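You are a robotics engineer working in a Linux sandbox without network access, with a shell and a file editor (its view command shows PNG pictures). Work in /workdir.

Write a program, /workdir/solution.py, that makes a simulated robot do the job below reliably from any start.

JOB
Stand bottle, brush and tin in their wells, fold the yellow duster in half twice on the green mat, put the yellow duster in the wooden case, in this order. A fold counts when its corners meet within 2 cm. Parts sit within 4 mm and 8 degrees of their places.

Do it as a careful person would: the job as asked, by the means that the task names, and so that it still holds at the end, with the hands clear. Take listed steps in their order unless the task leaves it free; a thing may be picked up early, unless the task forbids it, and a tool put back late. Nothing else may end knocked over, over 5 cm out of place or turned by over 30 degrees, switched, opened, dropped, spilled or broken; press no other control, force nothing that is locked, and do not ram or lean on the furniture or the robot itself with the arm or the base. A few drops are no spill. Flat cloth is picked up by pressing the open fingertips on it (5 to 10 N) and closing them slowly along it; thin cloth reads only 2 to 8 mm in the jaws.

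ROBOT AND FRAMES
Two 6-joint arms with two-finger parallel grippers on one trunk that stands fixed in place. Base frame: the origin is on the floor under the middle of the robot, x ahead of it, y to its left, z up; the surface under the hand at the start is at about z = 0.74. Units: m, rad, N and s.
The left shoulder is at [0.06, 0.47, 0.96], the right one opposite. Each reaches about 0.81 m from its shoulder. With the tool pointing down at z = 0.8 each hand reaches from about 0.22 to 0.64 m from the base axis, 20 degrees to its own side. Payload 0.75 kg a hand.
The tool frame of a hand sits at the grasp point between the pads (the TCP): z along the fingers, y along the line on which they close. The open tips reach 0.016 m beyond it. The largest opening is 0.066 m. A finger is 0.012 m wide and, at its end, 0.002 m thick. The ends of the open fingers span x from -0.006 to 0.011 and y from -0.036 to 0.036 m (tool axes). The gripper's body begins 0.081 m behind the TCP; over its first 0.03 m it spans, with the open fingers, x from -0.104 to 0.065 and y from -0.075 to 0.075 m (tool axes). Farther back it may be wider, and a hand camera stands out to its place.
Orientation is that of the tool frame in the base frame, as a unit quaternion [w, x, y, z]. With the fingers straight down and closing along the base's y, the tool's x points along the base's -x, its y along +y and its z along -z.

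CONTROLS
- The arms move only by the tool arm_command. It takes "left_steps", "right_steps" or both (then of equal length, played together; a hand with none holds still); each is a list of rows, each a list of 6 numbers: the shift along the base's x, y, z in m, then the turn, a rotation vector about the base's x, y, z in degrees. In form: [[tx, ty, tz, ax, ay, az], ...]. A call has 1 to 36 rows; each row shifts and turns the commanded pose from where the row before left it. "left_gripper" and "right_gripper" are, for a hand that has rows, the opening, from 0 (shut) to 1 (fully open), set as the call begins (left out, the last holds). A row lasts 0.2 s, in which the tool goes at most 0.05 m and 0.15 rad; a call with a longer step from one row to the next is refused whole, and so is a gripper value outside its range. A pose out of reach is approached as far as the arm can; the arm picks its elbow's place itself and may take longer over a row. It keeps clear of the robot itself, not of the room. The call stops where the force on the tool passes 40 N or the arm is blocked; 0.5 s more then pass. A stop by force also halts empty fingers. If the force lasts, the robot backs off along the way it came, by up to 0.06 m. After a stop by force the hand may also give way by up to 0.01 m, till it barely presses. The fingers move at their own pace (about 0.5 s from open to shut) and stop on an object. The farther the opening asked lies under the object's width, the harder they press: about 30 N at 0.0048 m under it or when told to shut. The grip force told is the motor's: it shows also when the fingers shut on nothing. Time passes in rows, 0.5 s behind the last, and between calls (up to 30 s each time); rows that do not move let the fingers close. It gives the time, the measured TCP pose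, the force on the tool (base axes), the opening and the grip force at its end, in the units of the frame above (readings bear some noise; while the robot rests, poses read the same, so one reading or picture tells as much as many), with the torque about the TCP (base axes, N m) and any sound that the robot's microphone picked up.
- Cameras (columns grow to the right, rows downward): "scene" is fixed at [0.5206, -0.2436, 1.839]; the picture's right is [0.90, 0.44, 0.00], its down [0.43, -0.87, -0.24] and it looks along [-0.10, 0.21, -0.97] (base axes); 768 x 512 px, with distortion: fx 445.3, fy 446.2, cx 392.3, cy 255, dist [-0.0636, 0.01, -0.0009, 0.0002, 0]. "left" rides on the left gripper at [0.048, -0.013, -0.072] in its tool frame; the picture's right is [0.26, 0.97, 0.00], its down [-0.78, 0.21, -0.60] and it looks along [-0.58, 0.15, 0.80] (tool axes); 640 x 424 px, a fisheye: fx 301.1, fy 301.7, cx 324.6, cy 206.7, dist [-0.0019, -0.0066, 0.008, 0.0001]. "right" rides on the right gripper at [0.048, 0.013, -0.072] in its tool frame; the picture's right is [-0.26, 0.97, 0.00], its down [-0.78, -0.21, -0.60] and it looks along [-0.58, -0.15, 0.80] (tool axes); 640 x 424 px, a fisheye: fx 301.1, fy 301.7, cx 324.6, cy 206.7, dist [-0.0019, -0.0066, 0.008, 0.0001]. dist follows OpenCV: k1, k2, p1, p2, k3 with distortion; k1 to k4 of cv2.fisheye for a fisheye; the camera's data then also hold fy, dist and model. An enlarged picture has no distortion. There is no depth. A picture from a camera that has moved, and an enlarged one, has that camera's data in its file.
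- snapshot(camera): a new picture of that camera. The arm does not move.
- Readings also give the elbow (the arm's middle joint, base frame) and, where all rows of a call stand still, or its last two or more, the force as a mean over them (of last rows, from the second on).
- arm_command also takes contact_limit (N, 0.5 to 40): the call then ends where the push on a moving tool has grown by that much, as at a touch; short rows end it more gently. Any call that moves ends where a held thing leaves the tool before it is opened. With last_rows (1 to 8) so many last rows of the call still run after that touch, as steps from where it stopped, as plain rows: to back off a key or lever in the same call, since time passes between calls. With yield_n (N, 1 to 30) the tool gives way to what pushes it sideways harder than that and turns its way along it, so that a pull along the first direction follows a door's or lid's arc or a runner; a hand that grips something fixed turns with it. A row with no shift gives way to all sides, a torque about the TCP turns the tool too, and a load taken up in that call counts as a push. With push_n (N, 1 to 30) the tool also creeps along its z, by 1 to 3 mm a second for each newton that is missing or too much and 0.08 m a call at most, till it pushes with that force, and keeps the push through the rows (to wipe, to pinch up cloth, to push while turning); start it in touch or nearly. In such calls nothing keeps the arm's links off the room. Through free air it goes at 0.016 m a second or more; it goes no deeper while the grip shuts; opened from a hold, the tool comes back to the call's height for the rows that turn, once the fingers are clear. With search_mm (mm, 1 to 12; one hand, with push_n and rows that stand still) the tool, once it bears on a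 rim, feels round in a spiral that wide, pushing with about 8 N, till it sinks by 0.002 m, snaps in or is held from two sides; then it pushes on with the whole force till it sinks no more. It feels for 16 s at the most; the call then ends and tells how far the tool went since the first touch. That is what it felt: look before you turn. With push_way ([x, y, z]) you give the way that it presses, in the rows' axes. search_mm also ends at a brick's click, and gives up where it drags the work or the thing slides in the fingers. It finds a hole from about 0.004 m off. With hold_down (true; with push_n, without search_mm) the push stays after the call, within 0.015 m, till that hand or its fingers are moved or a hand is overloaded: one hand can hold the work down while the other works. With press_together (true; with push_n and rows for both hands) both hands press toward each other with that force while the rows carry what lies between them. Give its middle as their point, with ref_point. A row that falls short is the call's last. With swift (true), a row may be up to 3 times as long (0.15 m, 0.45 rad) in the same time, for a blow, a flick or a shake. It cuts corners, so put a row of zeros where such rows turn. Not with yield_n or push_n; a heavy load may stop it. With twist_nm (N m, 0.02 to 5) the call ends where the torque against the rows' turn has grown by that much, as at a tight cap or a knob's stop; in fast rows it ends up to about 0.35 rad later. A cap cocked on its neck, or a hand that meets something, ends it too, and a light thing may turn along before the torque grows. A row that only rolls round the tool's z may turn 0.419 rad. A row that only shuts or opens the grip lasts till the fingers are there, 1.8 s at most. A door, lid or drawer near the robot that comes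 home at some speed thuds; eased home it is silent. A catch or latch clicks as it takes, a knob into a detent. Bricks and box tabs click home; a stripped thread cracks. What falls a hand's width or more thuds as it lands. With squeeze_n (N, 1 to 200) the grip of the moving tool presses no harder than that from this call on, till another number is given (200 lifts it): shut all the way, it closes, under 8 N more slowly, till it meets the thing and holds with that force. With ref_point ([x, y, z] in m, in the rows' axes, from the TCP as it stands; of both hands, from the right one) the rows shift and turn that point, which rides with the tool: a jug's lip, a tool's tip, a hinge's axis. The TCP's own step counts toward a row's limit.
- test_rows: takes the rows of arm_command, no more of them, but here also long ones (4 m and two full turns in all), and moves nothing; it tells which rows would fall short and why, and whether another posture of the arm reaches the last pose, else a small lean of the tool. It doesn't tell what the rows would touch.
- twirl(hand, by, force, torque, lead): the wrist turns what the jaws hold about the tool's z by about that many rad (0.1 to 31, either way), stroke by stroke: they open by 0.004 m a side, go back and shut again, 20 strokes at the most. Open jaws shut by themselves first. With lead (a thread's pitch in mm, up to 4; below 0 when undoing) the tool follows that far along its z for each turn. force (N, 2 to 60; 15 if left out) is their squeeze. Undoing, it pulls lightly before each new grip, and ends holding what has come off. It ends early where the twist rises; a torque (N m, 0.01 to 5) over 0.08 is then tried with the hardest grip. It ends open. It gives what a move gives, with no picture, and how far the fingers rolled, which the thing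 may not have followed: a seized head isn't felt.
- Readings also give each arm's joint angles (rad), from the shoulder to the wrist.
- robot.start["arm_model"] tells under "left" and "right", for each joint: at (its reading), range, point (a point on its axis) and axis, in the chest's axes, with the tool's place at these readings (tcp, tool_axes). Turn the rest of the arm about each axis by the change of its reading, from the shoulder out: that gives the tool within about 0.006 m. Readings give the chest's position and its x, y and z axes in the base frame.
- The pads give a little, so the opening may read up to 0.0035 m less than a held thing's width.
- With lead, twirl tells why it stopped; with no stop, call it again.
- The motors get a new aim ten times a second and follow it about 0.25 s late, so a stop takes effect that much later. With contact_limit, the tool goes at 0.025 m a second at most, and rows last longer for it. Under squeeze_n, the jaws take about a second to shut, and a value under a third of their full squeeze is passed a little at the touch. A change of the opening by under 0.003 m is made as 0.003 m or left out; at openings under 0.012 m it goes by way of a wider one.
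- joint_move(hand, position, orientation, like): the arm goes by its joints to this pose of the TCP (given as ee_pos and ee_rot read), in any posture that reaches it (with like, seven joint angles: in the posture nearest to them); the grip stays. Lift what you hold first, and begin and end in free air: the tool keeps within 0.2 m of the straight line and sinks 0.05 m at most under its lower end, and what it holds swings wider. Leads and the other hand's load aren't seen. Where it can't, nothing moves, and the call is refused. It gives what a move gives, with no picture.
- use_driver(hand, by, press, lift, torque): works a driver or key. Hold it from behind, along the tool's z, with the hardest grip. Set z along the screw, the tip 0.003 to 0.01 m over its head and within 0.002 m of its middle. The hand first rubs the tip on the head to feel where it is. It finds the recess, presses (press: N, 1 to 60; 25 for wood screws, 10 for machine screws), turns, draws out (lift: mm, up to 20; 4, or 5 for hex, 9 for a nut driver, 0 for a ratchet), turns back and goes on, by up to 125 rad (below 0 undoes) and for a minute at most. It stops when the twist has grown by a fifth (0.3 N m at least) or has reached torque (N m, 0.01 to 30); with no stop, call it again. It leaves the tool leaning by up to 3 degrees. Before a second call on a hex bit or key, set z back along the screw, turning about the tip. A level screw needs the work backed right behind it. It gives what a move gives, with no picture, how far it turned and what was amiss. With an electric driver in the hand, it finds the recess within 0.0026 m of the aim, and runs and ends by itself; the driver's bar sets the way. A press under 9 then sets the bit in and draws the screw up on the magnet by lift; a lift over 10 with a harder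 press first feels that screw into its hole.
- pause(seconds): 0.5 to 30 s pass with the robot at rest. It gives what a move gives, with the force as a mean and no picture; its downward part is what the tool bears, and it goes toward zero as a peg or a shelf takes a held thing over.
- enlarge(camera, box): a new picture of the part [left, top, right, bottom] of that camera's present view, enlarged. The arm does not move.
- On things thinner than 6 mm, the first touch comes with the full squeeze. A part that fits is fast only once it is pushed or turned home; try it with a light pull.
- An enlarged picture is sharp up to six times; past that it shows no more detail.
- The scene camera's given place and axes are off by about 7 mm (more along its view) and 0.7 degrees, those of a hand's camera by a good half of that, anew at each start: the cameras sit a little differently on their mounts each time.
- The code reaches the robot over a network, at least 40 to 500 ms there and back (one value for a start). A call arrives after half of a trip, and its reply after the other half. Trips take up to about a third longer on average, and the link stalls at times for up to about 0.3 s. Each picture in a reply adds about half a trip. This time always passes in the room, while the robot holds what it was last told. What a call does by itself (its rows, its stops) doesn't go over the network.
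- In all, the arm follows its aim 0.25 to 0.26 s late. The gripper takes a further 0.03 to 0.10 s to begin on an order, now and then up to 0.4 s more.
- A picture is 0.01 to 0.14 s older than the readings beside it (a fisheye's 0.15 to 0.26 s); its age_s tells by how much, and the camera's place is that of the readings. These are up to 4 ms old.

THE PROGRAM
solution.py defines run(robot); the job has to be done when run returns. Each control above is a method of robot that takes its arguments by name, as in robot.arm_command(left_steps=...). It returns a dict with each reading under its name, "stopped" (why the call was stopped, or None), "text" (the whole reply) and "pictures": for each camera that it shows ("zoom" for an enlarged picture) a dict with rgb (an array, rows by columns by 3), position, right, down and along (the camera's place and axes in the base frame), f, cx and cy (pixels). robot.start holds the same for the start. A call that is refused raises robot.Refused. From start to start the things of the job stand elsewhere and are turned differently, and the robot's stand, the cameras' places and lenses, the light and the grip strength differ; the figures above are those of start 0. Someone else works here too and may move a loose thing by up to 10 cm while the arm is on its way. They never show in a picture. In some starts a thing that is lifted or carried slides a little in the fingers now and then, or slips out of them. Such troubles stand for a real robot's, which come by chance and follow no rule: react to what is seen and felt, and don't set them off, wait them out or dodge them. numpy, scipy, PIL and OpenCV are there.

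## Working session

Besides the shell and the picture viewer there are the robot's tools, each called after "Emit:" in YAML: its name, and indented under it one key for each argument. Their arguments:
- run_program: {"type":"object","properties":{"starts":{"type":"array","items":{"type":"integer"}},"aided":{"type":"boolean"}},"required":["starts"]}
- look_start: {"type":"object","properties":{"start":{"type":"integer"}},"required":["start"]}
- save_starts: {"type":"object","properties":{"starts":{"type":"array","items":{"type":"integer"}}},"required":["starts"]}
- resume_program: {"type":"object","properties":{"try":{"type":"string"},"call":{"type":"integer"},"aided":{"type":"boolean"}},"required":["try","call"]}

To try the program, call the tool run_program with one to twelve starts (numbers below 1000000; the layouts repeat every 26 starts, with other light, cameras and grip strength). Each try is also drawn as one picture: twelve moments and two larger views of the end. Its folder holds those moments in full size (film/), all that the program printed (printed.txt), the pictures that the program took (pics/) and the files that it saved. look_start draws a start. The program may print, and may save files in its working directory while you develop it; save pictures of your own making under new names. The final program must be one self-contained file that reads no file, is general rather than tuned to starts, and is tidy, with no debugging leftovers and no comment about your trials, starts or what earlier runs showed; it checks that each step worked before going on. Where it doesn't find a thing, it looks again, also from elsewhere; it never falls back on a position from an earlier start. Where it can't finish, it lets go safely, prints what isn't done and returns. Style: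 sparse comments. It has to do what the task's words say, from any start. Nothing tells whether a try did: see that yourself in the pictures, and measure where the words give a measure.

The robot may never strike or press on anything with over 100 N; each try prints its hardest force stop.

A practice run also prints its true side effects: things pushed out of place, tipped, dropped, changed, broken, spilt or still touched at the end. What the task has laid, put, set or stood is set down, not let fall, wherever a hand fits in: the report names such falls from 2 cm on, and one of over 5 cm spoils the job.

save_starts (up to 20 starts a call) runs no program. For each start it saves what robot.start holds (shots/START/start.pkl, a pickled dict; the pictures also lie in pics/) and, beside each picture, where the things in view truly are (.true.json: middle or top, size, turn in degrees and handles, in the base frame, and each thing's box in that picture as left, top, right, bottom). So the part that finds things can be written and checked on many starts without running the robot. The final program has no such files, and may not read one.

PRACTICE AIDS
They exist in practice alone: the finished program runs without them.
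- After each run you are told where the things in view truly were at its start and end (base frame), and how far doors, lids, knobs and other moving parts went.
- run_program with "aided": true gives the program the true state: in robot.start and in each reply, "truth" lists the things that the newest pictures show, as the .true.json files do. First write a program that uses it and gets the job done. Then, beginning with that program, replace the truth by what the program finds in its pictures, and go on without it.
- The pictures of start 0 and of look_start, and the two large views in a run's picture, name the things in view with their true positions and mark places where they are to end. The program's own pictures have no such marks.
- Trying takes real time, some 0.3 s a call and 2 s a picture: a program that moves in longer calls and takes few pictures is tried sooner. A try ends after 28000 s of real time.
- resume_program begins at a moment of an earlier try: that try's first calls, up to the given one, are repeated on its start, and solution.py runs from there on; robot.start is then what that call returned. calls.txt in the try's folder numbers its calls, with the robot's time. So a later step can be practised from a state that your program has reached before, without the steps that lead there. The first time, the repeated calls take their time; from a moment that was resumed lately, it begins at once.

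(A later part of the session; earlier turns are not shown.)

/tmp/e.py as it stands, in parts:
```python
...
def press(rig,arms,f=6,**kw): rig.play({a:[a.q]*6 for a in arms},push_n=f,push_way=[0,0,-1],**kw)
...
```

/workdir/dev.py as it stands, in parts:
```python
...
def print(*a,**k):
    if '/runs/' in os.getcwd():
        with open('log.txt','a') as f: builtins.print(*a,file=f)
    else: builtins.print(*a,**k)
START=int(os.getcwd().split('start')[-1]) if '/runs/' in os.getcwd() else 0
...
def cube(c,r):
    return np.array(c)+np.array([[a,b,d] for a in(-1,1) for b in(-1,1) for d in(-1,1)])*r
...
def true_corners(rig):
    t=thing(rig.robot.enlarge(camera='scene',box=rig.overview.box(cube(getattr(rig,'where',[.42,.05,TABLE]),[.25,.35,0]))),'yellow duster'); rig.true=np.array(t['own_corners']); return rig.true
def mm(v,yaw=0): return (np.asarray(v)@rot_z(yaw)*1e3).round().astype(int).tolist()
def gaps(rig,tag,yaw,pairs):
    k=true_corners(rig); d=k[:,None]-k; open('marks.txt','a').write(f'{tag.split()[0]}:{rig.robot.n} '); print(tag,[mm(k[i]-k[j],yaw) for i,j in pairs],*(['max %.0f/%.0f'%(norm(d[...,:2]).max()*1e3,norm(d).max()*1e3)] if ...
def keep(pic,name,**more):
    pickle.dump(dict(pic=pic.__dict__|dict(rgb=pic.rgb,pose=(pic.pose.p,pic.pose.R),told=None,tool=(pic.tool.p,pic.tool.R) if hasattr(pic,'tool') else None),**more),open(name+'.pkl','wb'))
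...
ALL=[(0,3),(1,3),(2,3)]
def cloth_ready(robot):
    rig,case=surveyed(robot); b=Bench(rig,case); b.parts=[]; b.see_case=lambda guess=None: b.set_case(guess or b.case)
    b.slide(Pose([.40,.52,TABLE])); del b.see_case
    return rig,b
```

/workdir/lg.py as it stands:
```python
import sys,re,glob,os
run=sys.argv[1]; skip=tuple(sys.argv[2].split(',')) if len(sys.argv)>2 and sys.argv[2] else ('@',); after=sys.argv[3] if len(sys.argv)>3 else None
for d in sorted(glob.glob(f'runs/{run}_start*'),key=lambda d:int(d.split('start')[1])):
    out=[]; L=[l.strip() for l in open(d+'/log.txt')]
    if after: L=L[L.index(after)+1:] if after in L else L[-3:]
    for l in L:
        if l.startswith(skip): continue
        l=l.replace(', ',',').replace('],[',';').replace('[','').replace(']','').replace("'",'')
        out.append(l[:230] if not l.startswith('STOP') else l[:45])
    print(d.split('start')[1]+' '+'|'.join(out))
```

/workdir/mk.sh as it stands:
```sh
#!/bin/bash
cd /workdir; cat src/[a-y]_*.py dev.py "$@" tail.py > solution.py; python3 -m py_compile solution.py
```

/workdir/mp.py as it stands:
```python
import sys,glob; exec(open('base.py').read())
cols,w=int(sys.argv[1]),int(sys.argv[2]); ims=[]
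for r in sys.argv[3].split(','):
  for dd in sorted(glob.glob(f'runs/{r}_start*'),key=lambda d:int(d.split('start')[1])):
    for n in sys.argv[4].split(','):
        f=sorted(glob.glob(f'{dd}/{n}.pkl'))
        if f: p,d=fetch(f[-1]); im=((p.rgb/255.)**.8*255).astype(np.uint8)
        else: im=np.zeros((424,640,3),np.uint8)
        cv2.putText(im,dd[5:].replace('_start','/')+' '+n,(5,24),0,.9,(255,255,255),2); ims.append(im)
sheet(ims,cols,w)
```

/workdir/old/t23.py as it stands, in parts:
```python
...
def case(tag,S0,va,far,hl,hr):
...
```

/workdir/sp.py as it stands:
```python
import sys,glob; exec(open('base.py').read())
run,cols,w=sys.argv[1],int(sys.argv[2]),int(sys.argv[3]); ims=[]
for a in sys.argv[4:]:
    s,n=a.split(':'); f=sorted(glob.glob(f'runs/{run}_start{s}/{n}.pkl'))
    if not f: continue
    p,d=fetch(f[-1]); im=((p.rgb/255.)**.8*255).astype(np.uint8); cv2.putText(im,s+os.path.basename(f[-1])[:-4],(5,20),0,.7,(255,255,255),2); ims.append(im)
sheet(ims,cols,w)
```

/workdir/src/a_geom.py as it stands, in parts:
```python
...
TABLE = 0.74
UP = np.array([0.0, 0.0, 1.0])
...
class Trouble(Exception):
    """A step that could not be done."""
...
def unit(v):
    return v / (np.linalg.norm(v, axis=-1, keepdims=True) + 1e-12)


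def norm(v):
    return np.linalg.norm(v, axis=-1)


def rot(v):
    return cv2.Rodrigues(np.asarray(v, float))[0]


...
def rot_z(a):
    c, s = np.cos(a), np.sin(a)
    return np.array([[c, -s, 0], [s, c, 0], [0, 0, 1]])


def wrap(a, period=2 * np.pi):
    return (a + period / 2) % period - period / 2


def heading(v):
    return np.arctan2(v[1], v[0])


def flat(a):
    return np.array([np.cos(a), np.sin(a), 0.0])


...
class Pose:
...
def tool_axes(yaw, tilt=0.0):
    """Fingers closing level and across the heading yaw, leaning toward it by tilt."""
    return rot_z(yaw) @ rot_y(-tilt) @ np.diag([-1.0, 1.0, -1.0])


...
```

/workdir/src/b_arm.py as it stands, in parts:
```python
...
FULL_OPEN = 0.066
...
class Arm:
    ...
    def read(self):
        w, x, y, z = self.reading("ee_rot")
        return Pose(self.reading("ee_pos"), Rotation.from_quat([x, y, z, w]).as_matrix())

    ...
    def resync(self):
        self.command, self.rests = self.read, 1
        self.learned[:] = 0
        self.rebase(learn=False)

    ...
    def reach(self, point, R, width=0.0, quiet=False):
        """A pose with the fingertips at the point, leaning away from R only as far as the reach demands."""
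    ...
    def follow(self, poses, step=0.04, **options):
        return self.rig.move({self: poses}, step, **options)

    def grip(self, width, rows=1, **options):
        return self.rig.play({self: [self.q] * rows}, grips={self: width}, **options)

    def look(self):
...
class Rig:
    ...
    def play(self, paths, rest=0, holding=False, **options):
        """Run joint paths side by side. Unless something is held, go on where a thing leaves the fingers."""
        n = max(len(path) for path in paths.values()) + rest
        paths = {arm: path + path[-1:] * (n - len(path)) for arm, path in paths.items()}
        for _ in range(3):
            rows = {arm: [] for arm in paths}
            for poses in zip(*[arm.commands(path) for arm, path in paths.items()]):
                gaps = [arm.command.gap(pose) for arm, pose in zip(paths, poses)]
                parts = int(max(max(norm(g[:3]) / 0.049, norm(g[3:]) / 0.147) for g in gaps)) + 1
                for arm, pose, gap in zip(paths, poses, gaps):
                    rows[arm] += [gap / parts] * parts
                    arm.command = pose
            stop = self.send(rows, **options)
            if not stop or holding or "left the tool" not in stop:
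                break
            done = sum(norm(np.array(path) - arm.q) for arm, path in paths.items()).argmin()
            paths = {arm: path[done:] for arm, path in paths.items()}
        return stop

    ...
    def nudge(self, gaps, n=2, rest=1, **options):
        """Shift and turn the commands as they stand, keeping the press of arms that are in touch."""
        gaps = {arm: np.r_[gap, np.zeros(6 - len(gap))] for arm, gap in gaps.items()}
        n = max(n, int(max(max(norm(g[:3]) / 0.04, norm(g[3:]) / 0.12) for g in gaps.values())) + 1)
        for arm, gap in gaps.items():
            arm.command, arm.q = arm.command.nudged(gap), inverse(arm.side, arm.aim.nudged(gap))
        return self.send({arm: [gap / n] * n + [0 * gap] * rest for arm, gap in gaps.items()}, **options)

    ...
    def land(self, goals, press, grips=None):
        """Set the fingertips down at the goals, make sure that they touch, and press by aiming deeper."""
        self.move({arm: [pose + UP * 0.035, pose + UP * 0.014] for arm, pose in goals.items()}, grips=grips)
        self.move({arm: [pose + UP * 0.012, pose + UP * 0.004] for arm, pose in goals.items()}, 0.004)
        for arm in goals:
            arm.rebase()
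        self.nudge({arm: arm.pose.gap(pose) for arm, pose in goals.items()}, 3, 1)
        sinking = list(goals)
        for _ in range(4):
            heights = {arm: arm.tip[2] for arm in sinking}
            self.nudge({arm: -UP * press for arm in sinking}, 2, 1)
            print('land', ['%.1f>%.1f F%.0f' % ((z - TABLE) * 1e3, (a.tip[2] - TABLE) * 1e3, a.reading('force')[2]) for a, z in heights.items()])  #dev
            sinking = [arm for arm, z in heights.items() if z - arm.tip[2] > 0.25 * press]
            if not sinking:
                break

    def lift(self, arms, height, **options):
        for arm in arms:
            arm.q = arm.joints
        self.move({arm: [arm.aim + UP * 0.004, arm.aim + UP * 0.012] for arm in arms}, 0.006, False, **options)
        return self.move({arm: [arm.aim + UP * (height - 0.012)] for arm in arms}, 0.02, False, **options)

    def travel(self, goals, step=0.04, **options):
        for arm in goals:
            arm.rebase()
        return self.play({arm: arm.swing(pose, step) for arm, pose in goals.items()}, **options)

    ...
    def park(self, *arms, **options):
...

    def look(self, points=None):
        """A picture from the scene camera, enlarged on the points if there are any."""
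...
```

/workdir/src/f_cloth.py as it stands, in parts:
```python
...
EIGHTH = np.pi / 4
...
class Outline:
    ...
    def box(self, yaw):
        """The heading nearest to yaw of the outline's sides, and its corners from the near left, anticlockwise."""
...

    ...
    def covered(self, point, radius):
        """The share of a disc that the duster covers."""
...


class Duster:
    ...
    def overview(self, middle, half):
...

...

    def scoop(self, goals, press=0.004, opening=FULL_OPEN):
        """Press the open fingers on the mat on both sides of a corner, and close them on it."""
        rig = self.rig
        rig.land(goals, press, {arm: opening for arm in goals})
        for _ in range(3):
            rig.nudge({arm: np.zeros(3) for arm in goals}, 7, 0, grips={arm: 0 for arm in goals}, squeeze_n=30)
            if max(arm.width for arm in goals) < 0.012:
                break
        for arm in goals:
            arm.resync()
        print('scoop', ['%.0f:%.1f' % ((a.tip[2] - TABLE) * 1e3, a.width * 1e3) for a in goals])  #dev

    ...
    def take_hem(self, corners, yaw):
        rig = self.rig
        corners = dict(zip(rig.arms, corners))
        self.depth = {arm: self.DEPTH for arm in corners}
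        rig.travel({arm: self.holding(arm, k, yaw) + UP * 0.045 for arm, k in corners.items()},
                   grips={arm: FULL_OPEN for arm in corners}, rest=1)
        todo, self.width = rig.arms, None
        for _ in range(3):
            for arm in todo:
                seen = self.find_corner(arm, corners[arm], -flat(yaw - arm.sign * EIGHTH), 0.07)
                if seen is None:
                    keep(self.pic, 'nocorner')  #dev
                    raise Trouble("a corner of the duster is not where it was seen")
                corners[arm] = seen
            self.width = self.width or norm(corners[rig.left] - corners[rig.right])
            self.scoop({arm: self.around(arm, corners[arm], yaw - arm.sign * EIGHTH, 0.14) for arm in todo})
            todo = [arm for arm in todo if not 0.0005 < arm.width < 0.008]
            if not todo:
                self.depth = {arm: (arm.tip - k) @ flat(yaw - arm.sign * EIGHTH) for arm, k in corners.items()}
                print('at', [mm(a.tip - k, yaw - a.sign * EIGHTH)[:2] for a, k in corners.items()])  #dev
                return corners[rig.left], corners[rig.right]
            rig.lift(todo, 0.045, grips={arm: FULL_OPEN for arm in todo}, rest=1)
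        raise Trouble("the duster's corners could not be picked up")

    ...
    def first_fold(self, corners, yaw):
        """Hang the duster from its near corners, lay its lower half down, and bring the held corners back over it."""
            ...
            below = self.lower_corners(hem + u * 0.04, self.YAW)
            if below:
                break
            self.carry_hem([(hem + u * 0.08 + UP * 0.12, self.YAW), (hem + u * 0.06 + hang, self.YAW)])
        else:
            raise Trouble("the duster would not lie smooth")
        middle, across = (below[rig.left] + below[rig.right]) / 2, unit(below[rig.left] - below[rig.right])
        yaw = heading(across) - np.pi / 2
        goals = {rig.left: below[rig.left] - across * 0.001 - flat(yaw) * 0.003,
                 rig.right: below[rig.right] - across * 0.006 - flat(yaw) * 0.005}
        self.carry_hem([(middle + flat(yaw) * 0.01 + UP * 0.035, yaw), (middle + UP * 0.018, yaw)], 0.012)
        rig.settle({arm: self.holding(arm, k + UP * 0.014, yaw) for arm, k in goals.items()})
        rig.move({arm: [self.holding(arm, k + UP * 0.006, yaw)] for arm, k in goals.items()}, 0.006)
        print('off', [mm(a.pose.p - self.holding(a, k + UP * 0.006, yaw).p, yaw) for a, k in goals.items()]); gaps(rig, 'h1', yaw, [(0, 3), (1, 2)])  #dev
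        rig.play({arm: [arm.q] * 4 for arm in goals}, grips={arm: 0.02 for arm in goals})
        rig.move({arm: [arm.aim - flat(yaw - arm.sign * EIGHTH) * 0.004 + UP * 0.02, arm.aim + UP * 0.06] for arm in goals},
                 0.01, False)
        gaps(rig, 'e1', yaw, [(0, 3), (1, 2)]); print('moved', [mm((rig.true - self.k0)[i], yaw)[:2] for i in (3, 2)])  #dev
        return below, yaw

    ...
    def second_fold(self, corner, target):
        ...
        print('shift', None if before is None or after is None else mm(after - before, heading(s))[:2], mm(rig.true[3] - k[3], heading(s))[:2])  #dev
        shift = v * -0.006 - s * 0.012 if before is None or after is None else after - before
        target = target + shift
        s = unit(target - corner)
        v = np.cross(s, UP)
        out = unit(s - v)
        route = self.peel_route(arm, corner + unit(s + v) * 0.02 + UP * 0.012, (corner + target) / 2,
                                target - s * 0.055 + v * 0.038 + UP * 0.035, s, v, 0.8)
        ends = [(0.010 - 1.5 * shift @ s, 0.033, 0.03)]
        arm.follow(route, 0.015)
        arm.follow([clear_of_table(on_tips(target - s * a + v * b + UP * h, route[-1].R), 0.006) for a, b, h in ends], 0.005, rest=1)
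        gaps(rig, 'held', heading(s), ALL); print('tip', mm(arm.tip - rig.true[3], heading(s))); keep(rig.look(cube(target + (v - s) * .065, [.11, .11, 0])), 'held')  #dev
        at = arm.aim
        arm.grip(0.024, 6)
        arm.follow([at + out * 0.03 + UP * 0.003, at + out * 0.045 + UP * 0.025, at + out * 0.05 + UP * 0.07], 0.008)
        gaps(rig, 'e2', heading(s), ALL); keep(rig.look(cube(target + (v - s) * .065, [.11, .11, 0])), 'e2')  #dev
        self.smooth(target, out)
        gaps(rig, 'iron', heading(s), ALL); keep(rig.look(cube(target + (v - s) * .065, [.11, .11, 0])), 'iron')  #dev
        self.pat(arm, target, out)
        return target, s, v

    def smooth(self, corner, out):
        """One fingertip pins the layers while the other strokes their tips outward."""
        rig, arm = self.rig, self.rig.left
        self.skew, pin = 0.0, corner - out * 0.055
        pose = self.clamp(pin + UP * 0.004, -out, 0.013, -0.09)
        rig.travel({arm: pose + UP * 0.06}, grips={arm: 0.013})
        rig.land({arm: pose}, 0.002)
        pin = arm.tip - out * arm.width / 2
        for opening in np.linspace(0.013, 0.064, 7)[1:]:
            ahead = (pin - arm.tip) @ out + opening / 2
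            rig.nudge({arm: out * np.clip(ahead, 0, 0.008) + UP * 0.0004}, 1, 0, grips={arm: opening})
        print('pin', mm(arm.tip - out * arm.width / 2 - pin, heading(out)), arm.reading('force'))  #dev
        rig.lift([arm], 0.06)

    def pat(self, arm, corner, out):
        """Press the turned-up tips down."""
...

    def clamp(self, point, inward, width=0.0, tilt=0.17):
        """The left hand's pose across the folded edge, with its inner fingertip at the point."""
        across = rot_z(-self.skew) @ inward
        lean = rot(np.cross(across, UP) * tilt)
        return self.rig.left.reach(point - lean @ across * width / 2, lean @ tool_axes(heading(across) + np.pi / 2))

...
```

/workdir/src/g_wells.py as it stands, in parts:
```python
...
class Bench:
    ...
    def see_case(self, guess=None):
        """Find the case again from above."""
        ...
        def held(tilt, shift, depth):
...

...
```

Emit:
resume_program:
  try: "093_start2"
  call: 44
  aided: true

```text
start 2: the program ran to its end; ended at 146 s after 64 calls; force stops 0; side effects: none; picture: runs/120_start2/film.png
truly, at the start (base frame, m): fluid bottle middle [0.62, 0.411, 0.782], turned -1.0 degrees; record brush middle [0.516, 0.405, 0.759], turned -2.0 degrees; putty tin middle [0.314, 0.382, 0.757], turned -145.0 degrees; yellow duster middle [0.555, -0.097, 0.74], its own corners [[0.384, 0.004, 0.741], [0.474, -0.271, 0.741], [0.717, -0.196, 0.741], [0.627, 0.078, 0.743]], 100% lying open; green mat top [0.435, 0.07, 0.74], turned 90.0 degrees; wooden case top [0.496, 0.21, 0.745], turned -90.0 degrees
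truly, at the end (base frame, m): fluid bottle middle [0.62, 0.438, 0.782], turned -40.0 degrees; putty tin middle [0.246, 0.419, 0.757], turned -33.0 degrees; yellow duster middle [0.527, 0.075, 0.744], its own corners [[0.565, 0.169, 0.745], [0.565, 0.153, 0.753], [0.566, 0.144, 0.753], [0.56, 0.161, 0.741]], 28% lying open; green mat top [0.435, 0.07, 0.74], turned 90.0 degrees; switch spacer middle [0.475, -0.568, 0.807], turned -90.0 degrees; wooden case middle [0.396, 0.523, 0.755], turned -90.0 degrees; switch spacer middle [0.475, -0.568, 0.783], turned -90.0 degrees; green wafer middle [0.475, -0.6, 0.795], turned -90.0 degrees; switch spacer middle [0.475, -0.632, 0.807], turned -90.0 degrees; selector base middle [0.475, -0.6, 0.8], turned -90.0 degrees; scrap tray middle [0.49, -0.4, 0.752], turned -90.0 degrees; new wafer middle [0.45, -0.795, 0.765], turned -90.0 degrees; burnt wafer middle [0.61, -0.61, 0.743], turned -98.0 degrees; scale plate middle [0.545, -0.795, 0.764], turned -90.0 degrees; parking board middle [0.55, -0.795, 0.751], turned -90.0 degrees
```

Emit:
resume_program:
  try: "093_start2"
  call: 44
  aided: true

```text
start 2: the program ran to its end; ended at 153 s after 65 calls; force stops 0; side effects: none; picture: runs/121_start2/film.png
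truly, at the start (base frame, m): fluid bottle middle [0.62, 0.411, 0.782], turned -1.0 degrees; record brush middle [0.516, 0.405, 0.759], turned -2.0 degrees; putty tin middle [0.314, 0.382, 0.757], turned -145.0 degrees; yellow duster middle [0.555, -0.097, 0.74], its own corners [[0.384, 0.004, 0.741], [0.474, -0.271, 0.741], [0.717, -0.196, 0.741], [0.627, 0.078, 0.743]], 100% lying open; green mat top [0.435, 0.07, 0.74], turned 90.0 degrees; wooden case top [0.496, 0.21, 0.745], turned -90.0 degrees
truly, at the end (base frame, m): fluid bottle middle [0.62, 0.438, 0.782], turned -40.0 degrees; putty tin middle [0.246, 0.419, 0.757], turned -33.0 degrees; yellow duster middle [0.504, 0.076, 0.748], its own corners [[0.557, 0.168, 0.748], [0.502, 0.129, 0.742], [0.413, 0.14, 0.741], [0.558, 0.161, 0.741]], 35% lying open; green mat top [0.435, 0.07, 0.74], turned 90.0 degrees; switch spacer middle [0.475, -0.568, 0.807], turned -90.0 degrees; wooden case middle [0.396, 0.523, 0.755], turned -90.0 degrees; switch spacer middle [0.475, -0.568, 0.783], turned -90.0 degrees; green wafer middle [0.475, -0.6, 0.795], turned -90.0 degrees; switch spacer middle [0.475, -0.632, 0.807], turned -90.0 degrees; selector base middle [0.475, -0.6, 0.8], turned -90.0 degrees; scrap tray middle [0.49, -0.4, 0.752], turned -90.0 degrees; new wafer middle [0.45, -0.795, 0.765], turned -90.0 degrees; burnt wafer middle [0.61, -0.61, 0.743], turned -98.0 degrees; scale plate middle [0.545, -0.795, 0.764], turned -90.0 degrees; parking board middle [0.55, -0.795, 0.751], turned -90.0 degrees
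```

```bash
cd /workdir && for r in 119 120 121; do python3 lg.py $r land,G,C,st,pin; done; python3 mp.py 5 380 119,120,121 shut,up,heldh,e2,mat
```

```text
2 V {}|P 35:1.8:13 31:1.9:12 26:1.8:12 L-0.01 19:2.8:11 15:2.8:14 10:2.9:13 1:2.9:15 W 1.1 -3,-5|shut 0,0,-1;4,-1,-1;7,-4,0;0,0,0|STOP row 4 (left hand): the held thing left t|up 13,12,0|held 2,2,8;-272,4,0;-286,-8,0 max 288/288|D 0,0 tip 0,1,8|e2 4,3,7;-272,4,0;-286,-8,0 max 289/289|iron 5,2,4;-268,0,0;-281,-12,0 max 286/286
2 V {lean2: 0.02,depth: 0.035,aside: 0.055}|P 40:1.7:14 36:1.7:15 31:1.6:15 L0.02 26:2.2:15 20:2.3:14 15:2.4:15 9:2.4:16 2:2.5:17 W 2.3 -1,-5|shut 0,0,-1;4,-10,4;7,-18,11;0,0,0|up 15,20,12|held 4,1,11;-4,-29,10;-57,-16,3 max 63/63|D 0,0 tip 0,0,7|e2 6,3,6;-2,-13,11;-6,-20,22 max 26/31|iron 8,5,4;1,-9,12;-3,-18,12 max 25/26
2 V {lean2: -0.03,push: 0.01,depth: 0.035}|STOP row 1 (left hand): the held thing left t|P 40:1.9:13 36:1.8:13 31:1.7:12 24:1.6:13 L-0.04 20:2.6:13 14:2.7:13 10:3.2:5! 2:3.1:6 W 2.3 -2,-9|shut 0,0,-1;4,-25,10;8,-3,0;0,0,0|up 30,-18,48|held 3,2,11;-57,-16,20;-136,49,0 max 147/147|D 0,0 tip 1,-1,8|e2 4,3,9;-45,-2,8;-135,51,0 max 147/147|iron 2,7,7;-64,-2,1;-138,49,0 max 147/147
```

View /workdir/v/a.png

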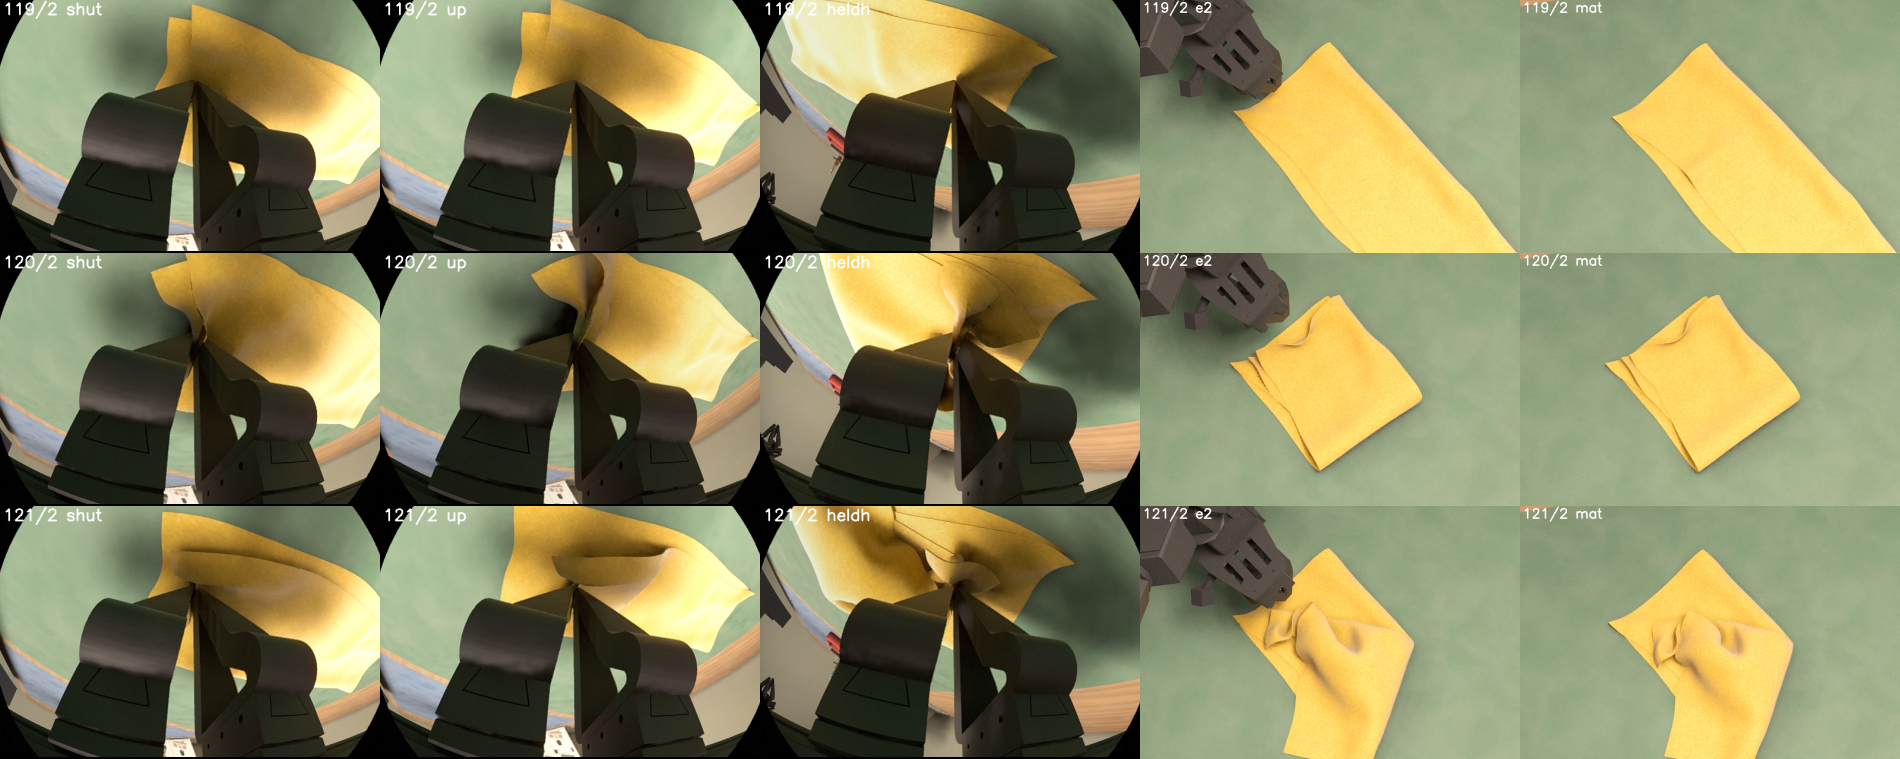

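```bash
cd /workdir && python3 sp.py 093 4 470 0:up3 2:up3 3:up3 13:up3 22:up3 28:up3 36:up3 7:up3; python3 lg.py 093 wall,case,at,off,moved,land,astride,scoop,STOP,below,own,h1,up2,out,pin,blunt,G,F,V,turned,in,iron,e1,e2,held,tip,dep,st,shift,MAT,CASE | cut -c1-200
```

```text
0 shut 1.4 10,4,3;-9,-7,18;6,-13,11 max 22/27|up 14,1,4;-15,11,54;0,10,40 max 31/59
2 shut 1.7 3,9,5;7,-3,8;-3,3,14 max 12/15|up 4,9,5;8,-4,9;-6,12,60 max 21/62
3 shut 2.0 6,-1,0;-5,0,8;-4,-10,3 max 13/13|up 6,0,2;-4,5,7;-15,31,15 max 38/40
5 shut 2.0 -14,13,6;5,14,14;-10,5,20 max 19/23|up -12,13,5;5,35,43;-8,20,52 max 35/56
7 shut 2.2 -4,13,12;-20,-11,11;-8,-15,16 max 28/28|up -5,14,11;-22,-15,11;-38,24,8 max 45/45
10 shut 2.9 4,7,5;-116,-84,14;-20,-7,19 max 151/151|up 6,7,4;-116,-85,14;-27,10,55 max 152/152
13 shut 2.7 1,7,8;15,-6,12;10,-8,13 max 19/20|up 2,4,16;12,-14,28;5,-15,34 max 20/37
22 shut 1.9 0,3,0;-8,15,15;-10,7,21 max 17/24|up 2,5,0;-9,30,49;-8,22,57 max 31/62
28 shut 2.9 1,5,14;4,-6,12;1,-6,18 max 11/19|up 4,1,18;7,-18,18;6,-18,23 max 19/30
36 shut 1.6 -10,9,0;7,1,9;-4,4,21 max 19/22|up -9,11,0;8,3,8;-7,15,63 max 19/65
```

View /workdir/v/a.png

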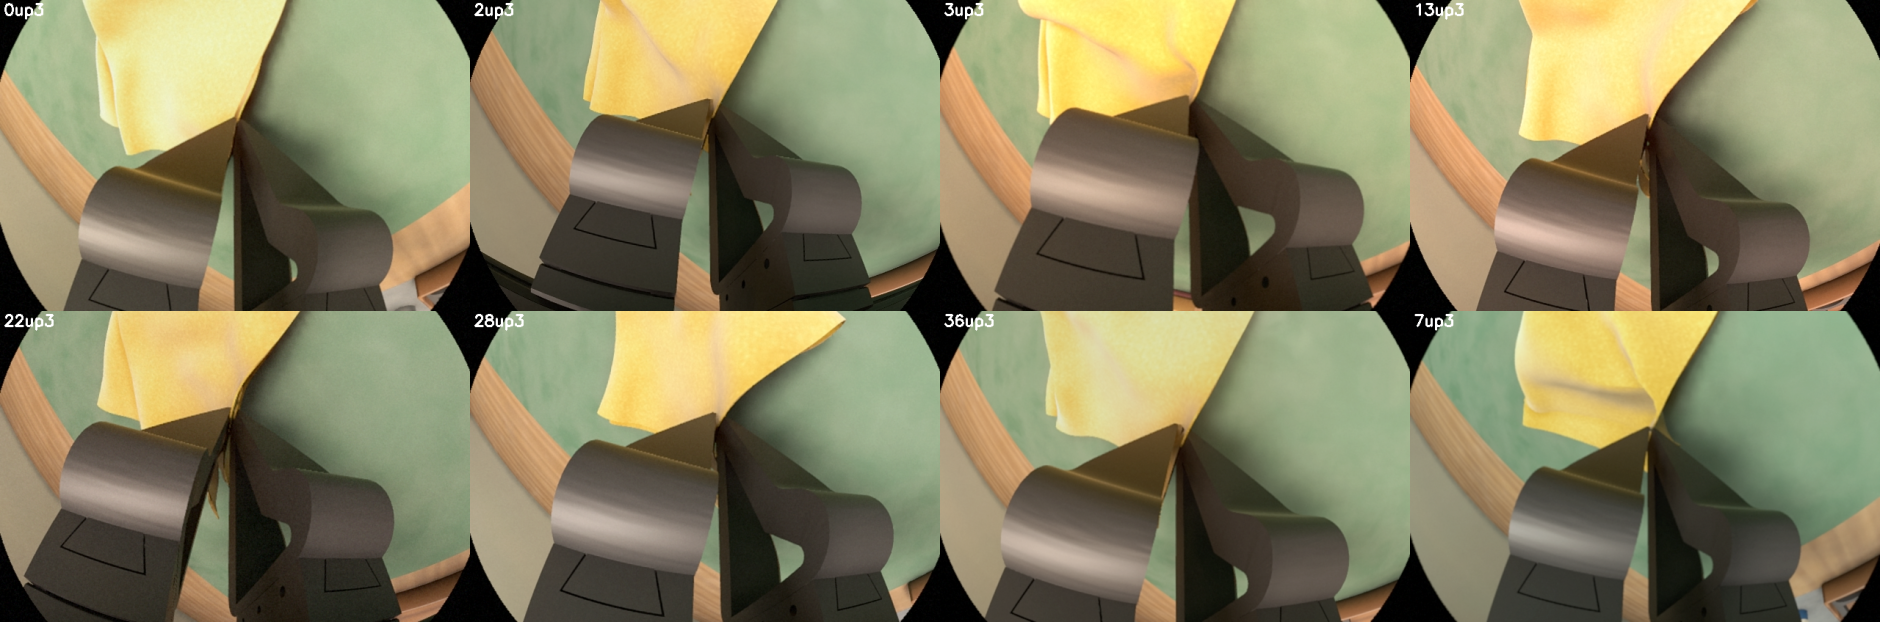

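```bash
cd /workdir && cp src/f_cloth.py old/f_cloth_113.py && python3 - <<'E'
s=open('src/f_cloth.py').read()
def rep(a,b):
    global s
    assert s.count(a)==1,(s.count(a),a); s=s.replace(a,b)
rep('''    def scoop(self, goals, press=0.004, opening=FULL_OPEN):
        """Press the open fingers on the mat on both sides of a corner, and close them on it."""
        rig = self.rig
        rig.land(goals, press, {arm: opening for arm in goals})
        for _ in range(3):
            rig.nudge({arm: np.zeros(3) for arm in goals}, 7, 0, grips={arm: 0 for arm in goals}, squeeze_n=30)
            if max(arm.width for arm in goals) < 0.012:
                break
''','''    def scoop(self, goals):
        """Press the open fingers on the mat on both sides of a corner, and close them on it."""
        rig = self.rig
        rig.land(goals, {rig.left: 0.004, rig.right: 0.0028}, {arm: FULL_OPEN for arm in goals})
        for _ in range(4):
            widths = {arm: arm.width for arm in goals}
            rig.nudge({arm: np.zeros(3) for arm in goals}, 7, 0, grips={arm: 0 for arm in goals}, squeeze_n=30)
            if all(arm.width < 0.003 or width - arm.width < 0.001 for arm, width in widths.items()):
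                break
''')
rep('''            todo = [arm for arm in todo if not 0.0005 < arm.width < 0.008]
''','''            offsets = {arm: (arm.tip - k) @ rot_z(yaw - arm.sign * EIGHTH) for arm, k in corners.items()}
            print('at', [mm(o)[:2] for o in offsets.values()])  #dev
            todo = [arm for arm in todo if not 0.0005 < arm.width < 0.008 or abs(offsets[arm][1]) > leeway]
''')
rep('''        for _ in range(3):
            for arm in todo:
                seen''','''        for leeway in (0.0095, 0.013, 0.02):
            for arm in todo:
                seen''')
rep('''                self.depth = {arm: (arm.tip - k) @ flat(yaw - arm.sign * EIGHTH) for arm, k in corners.items()}
                print('at', [mm(a.tip - k, yaw - a.sign * EIGHTH)[:2] for a, k in corners.items()])  #dev
''','''                self.depth = {arm: offset[0] for arm, offset in offsets.items()}
''')
rep('''        goals = {rig.left: below[rig.left] - across * 0.001 - flat(yaw) * 0.003,
                 rig.right: below[rig.right] - across * 0.006 - flat(yaw) * 0.005}
''','''        goals = {rig.left: below[rig.left] + across * 0.001 + flat(yaw) * 0.003,
                 rig.right: below[rig.right] - across * 0.006 - flat(yaw) * 0.001}
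''')
rep('''grips={arm: 0.02 for arm in goals})
''','''grips={arm: [0.02, 0.034][self.V % 2] for arm in goals})
''')
rep("ends = [(0.010 - 1.5 * shift @ s, 0.033, 0.03)]","ends = [(0.014 - 1.13 * shift @ s, 0.015 - 1.7 * shift @ s, 0.03)]")
rep("rig.land({arm: pose}, 0.002)","rig.land({arm: pose}, {arm: 0.002})")
rep("self.skew, pin = 0.0, corner - out * 0.055","pin = corner - out * 0.055")
rep('''        self.pat(arm, target, out)
        return target, s, v
''','''        self.fix(target, s, v)  #dev
        self.pat(arm, target, out)
        return target, s, v

    def swivel(self, corner, out, by):
        """Turn the top layers about the far corner with a fingertip."""
        rig, arm, way = self.rig, self.rig.left, np.cross(UP, out)
        pose = arm.reach(corner - out * 0.04 + way * -by / 2 + UP * 0.004, tool_axes(heading(-out)))
        rig.travel({arm: pose + UP * 0.06}, grips={arm: 0})
        rig.land({arm: pose}, {arm: 0.0015})
        goal = arm.tip + way * by * 0.85
        for _ in range(4):
            left = (goal - arm.tip) * [1, 1, 0]
            if norm(left) > 0.0015:
                rig.nudge({arm: left}, int(norm(left) / 0.004) + 1)
        rig.lift([arm], 0.06)
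''')
i=s.index('    def clamp(self, point')
s=s[:i]+'''    def clamp(self, point, inward, width=0.0, lean=0.14):
        """The left hand's pose across an edge, with its inner fingertip at the point."""
        R = rot(np.cross(inward, UP) * lean)
        return self.rig.left.reach(point - R @ inward * width / 2, R @ tool_axes(heading(inward) + np.pi / 2))

    def sweep_up(self, point, inward, width):
        """The inner fingertip stays at the point while the outer one sweeps the edge up against it."""
        rig, arm = self.rig, self.rig.left
        rig.land({arm: self.clamp(point + UP * width * 0.14, inward, width)}, {arm: 0.004})
        for opening in [*np.arange(width - 0.005, 0.008, -0.005), 0.0]:
            ahead = (point - arm.tip) @ inward - max(opening, 0.004) / 2 + 0.001
            stops = [rig.nudge({arm: inward * np.clip(ahead, 0, 0.005) - UP * 0.00085 * (opening > 0.012)}, 1),
                     rig.nudge({arm: np.zeros(3)}, 1, 0, grips={arm: opening})]
            if any(stops) and opening > 0.01:
                rig.nudge({arm: -UP * 0.011})
        rig.nudge({arm: np.zeros(3)}, 2, 0)
        arm.resync()

    def take_stack(self, corner, s, v):
        """Lift all four layers at the open side. Returns where they are held."""
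        rig, arm = self.rig, self.rig.left
        for aside, depth in [(0.055, 0.024), (0.045, 0.024), (0.065, 0.022), (0.05, 0.027), (0.06, 0.02)]:
            edge, width = corner - s * aside, depth + 0.012
            rig.travel({arm: self.clamp(edge + v * (depth - 0.01) + UP * 0.05, v, width)}, grips={arm: width}, rest=1)
            outline = self.outline(arm, edge)
            edge = edge - v * ((outline and outline.edge(edge, -v, 0.02)) or 0)
            point = edge + v * depth
            keep(self.pic, 'before3')  #dev
            self.sweep_up(point, v, width)
            gaps(rig, 'shut %.1f' % (arm.width * 1e3), heading(s), ALL)  #dev
            if arm.width > 0.002:
                arm.follow([self.clamp(point + UP * 0.012, v), self.clamp(point + v * 0.012 + UP * 0.028, v)], 0.008,
                           free=False, rest=1)
                outline = self.outline(arm, edge)
                left = outline.covered(edge - s * 0.012 + v * 0.008, 0.006) if outline else 0
                keep(self.pic, 'up3', edge=edge, s=s, v=v); k = true_corners(rig); print('up3 %.2f' % left, [mm(x - TABLE)[2] for x in k])  #dev
                if left < 0.5 and arm.width > 0.001:
                    return point
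                arm.follow([self.clamp(point + UP * 0.006, v)], 0.008)
            arm.grip(0.03, 4)
            arm.follow([arm.aim - v * 0.008 + UP * 0.015, arm.aim - v * 0.012 + UP * 0.05], 0.01, free=False)
        raise Trouble("the folded duster could not be picked up whole")

    def stow(self, corner, s, v, case):
        """Draw the folded duster by its open side over the wall into the case."""
        rig, arm = self.rig, self.rig.left
        at, facing = self.take_stack(corner, s, v) - v * 0.015, heading(-v)
        way, middle, route = case.R[:, 1], case @ [-0.025, 0, 0], []
        profile = np.array([(-0.18, 0.04, 0.3), (-0.12, 0.05, 0.45), (0.0, 0.05, 0.45), (0.035, 0.045, 0.35), (0.05, 0.016, 0.2)])
        while (at - middle) @ way < 0.035:
            lead = np.clip(wrap(heading(middle + way * ((at - middle) @ way + 0.09) - at) - facing), -0.9, 0.9)
            at, facing = at + flat(facing + lead) * 0.01, facing + 0.01 * np.sin(lead) / 0.085
            high, lean = (np.interp((at - middle) @ way, profile[:, 0], profile[:, i]) for i in (1, 2))
            route.append(self.clamp(at + UP * high, -flat(facing), 0, lean))
        arm.follow(route + [self.clamp(middle + way * 0.05 + UP * 0.016, -way, 0, 0.2)], 0.012, holding=True, rest=1)
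        keep(arm.look(), 'in'); gaps(rig, 'in', case.yaw, ALL)  #dev
        arm.grip(0.022, 5)
        arm.follow([arm.aim + UP * 0.02, arm.aim + UP * 0.09], 0.01)
        gaps(rig, 'CASE', case.yaw, ALL)  #dev
'''
open('src/f_cloth.py','w').write(s)
s=open('src/b_arm.py').read()
rep("self.nudge({arm: -UP * press for arm in sinking}, 2, 1)","self.nudge({arm: -UP * press[arm] for arm in sinking}, 2, 1)")
rep("> 0.25 * press]","> 0.25 * press[arm]]")
open('src/b_arm.py','w').write(s)
E
cat > e47.py <<'E'
def fix(d,G,s,v):
    rig=d.rig; L=rig.left; out=unit(s-v); way=np.cross(UP,out)
    for i in range(2):
        k=true_corners(rig); e=(k[[0,3]].mean(0)-k[1:3].mean(0))
        if i==0:
            rig.travel({L:L.reach(G+(v-s)*.03+UP*.08,tool_axes(heading(v-s),.1))},grips={L:FULL_OPEN},rest=1); keep(L.look(),'top',true=k,G=G,s=s,v=v)
            rig.aside(); keep(rig.look(cube(G+(v-s)*.065,[.1,.1,0])),'topz',true=k,G=G,s=s,v=v)
        if abs(e@way)<.005: break
        d.swivel(G,out,np.clip(e@way,-.03,.03)); k1=true_corners(rig); print('sw',mm(e,heading(out))[:2],[mm(x,heading(out))[:2] for x in k1-k]); gaps(rig,'fix',heading(s),ALL)
Duster.fix=fix
def run(robot):
    rig,b=cloth_ready(robot); d=Duster(rig); L,R=rig.arms; b.see_case(); d.V=[2,3,10,22,0,13,5,28,7,29,36,39,48,16,25,8,24,6,14,34].index(START); print('V',d.V%2)
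    yaw,k=d.overview(np.array([.5,-.17,TABLE]),.33).box(0)
    below,yaw=d.first_fold(k,yaw)
    yaw,k=d.overview((below[L]+below[R])/2+flat(yaw)*.06,.22).box(yaw)
    G,s,v=d.second_fold(k[1],k[0]); m=G+(v-s)*.065
    o=d.overview(m,.12); gaps(rig,'MAT',heading(s),ALL); keep(rig.look(cube(m,[.11,.11,0])),'mat',true=rig.true)
    yaw,k=o.box(heading(s)); rig.where=[.45,.3,TABLE]
    d.stow(k[3],flat(yaw),flat(yaw-np.pi/2),b.case); rig.park(L); rig.travel({R:Pose([.35,-.1,.9],tool_axes(.5))}); keep(rig.look(cube(b.case.p,[.17,.17,0])),'case')
E
./mk.sh e47.py
```

```text
(no output)
```

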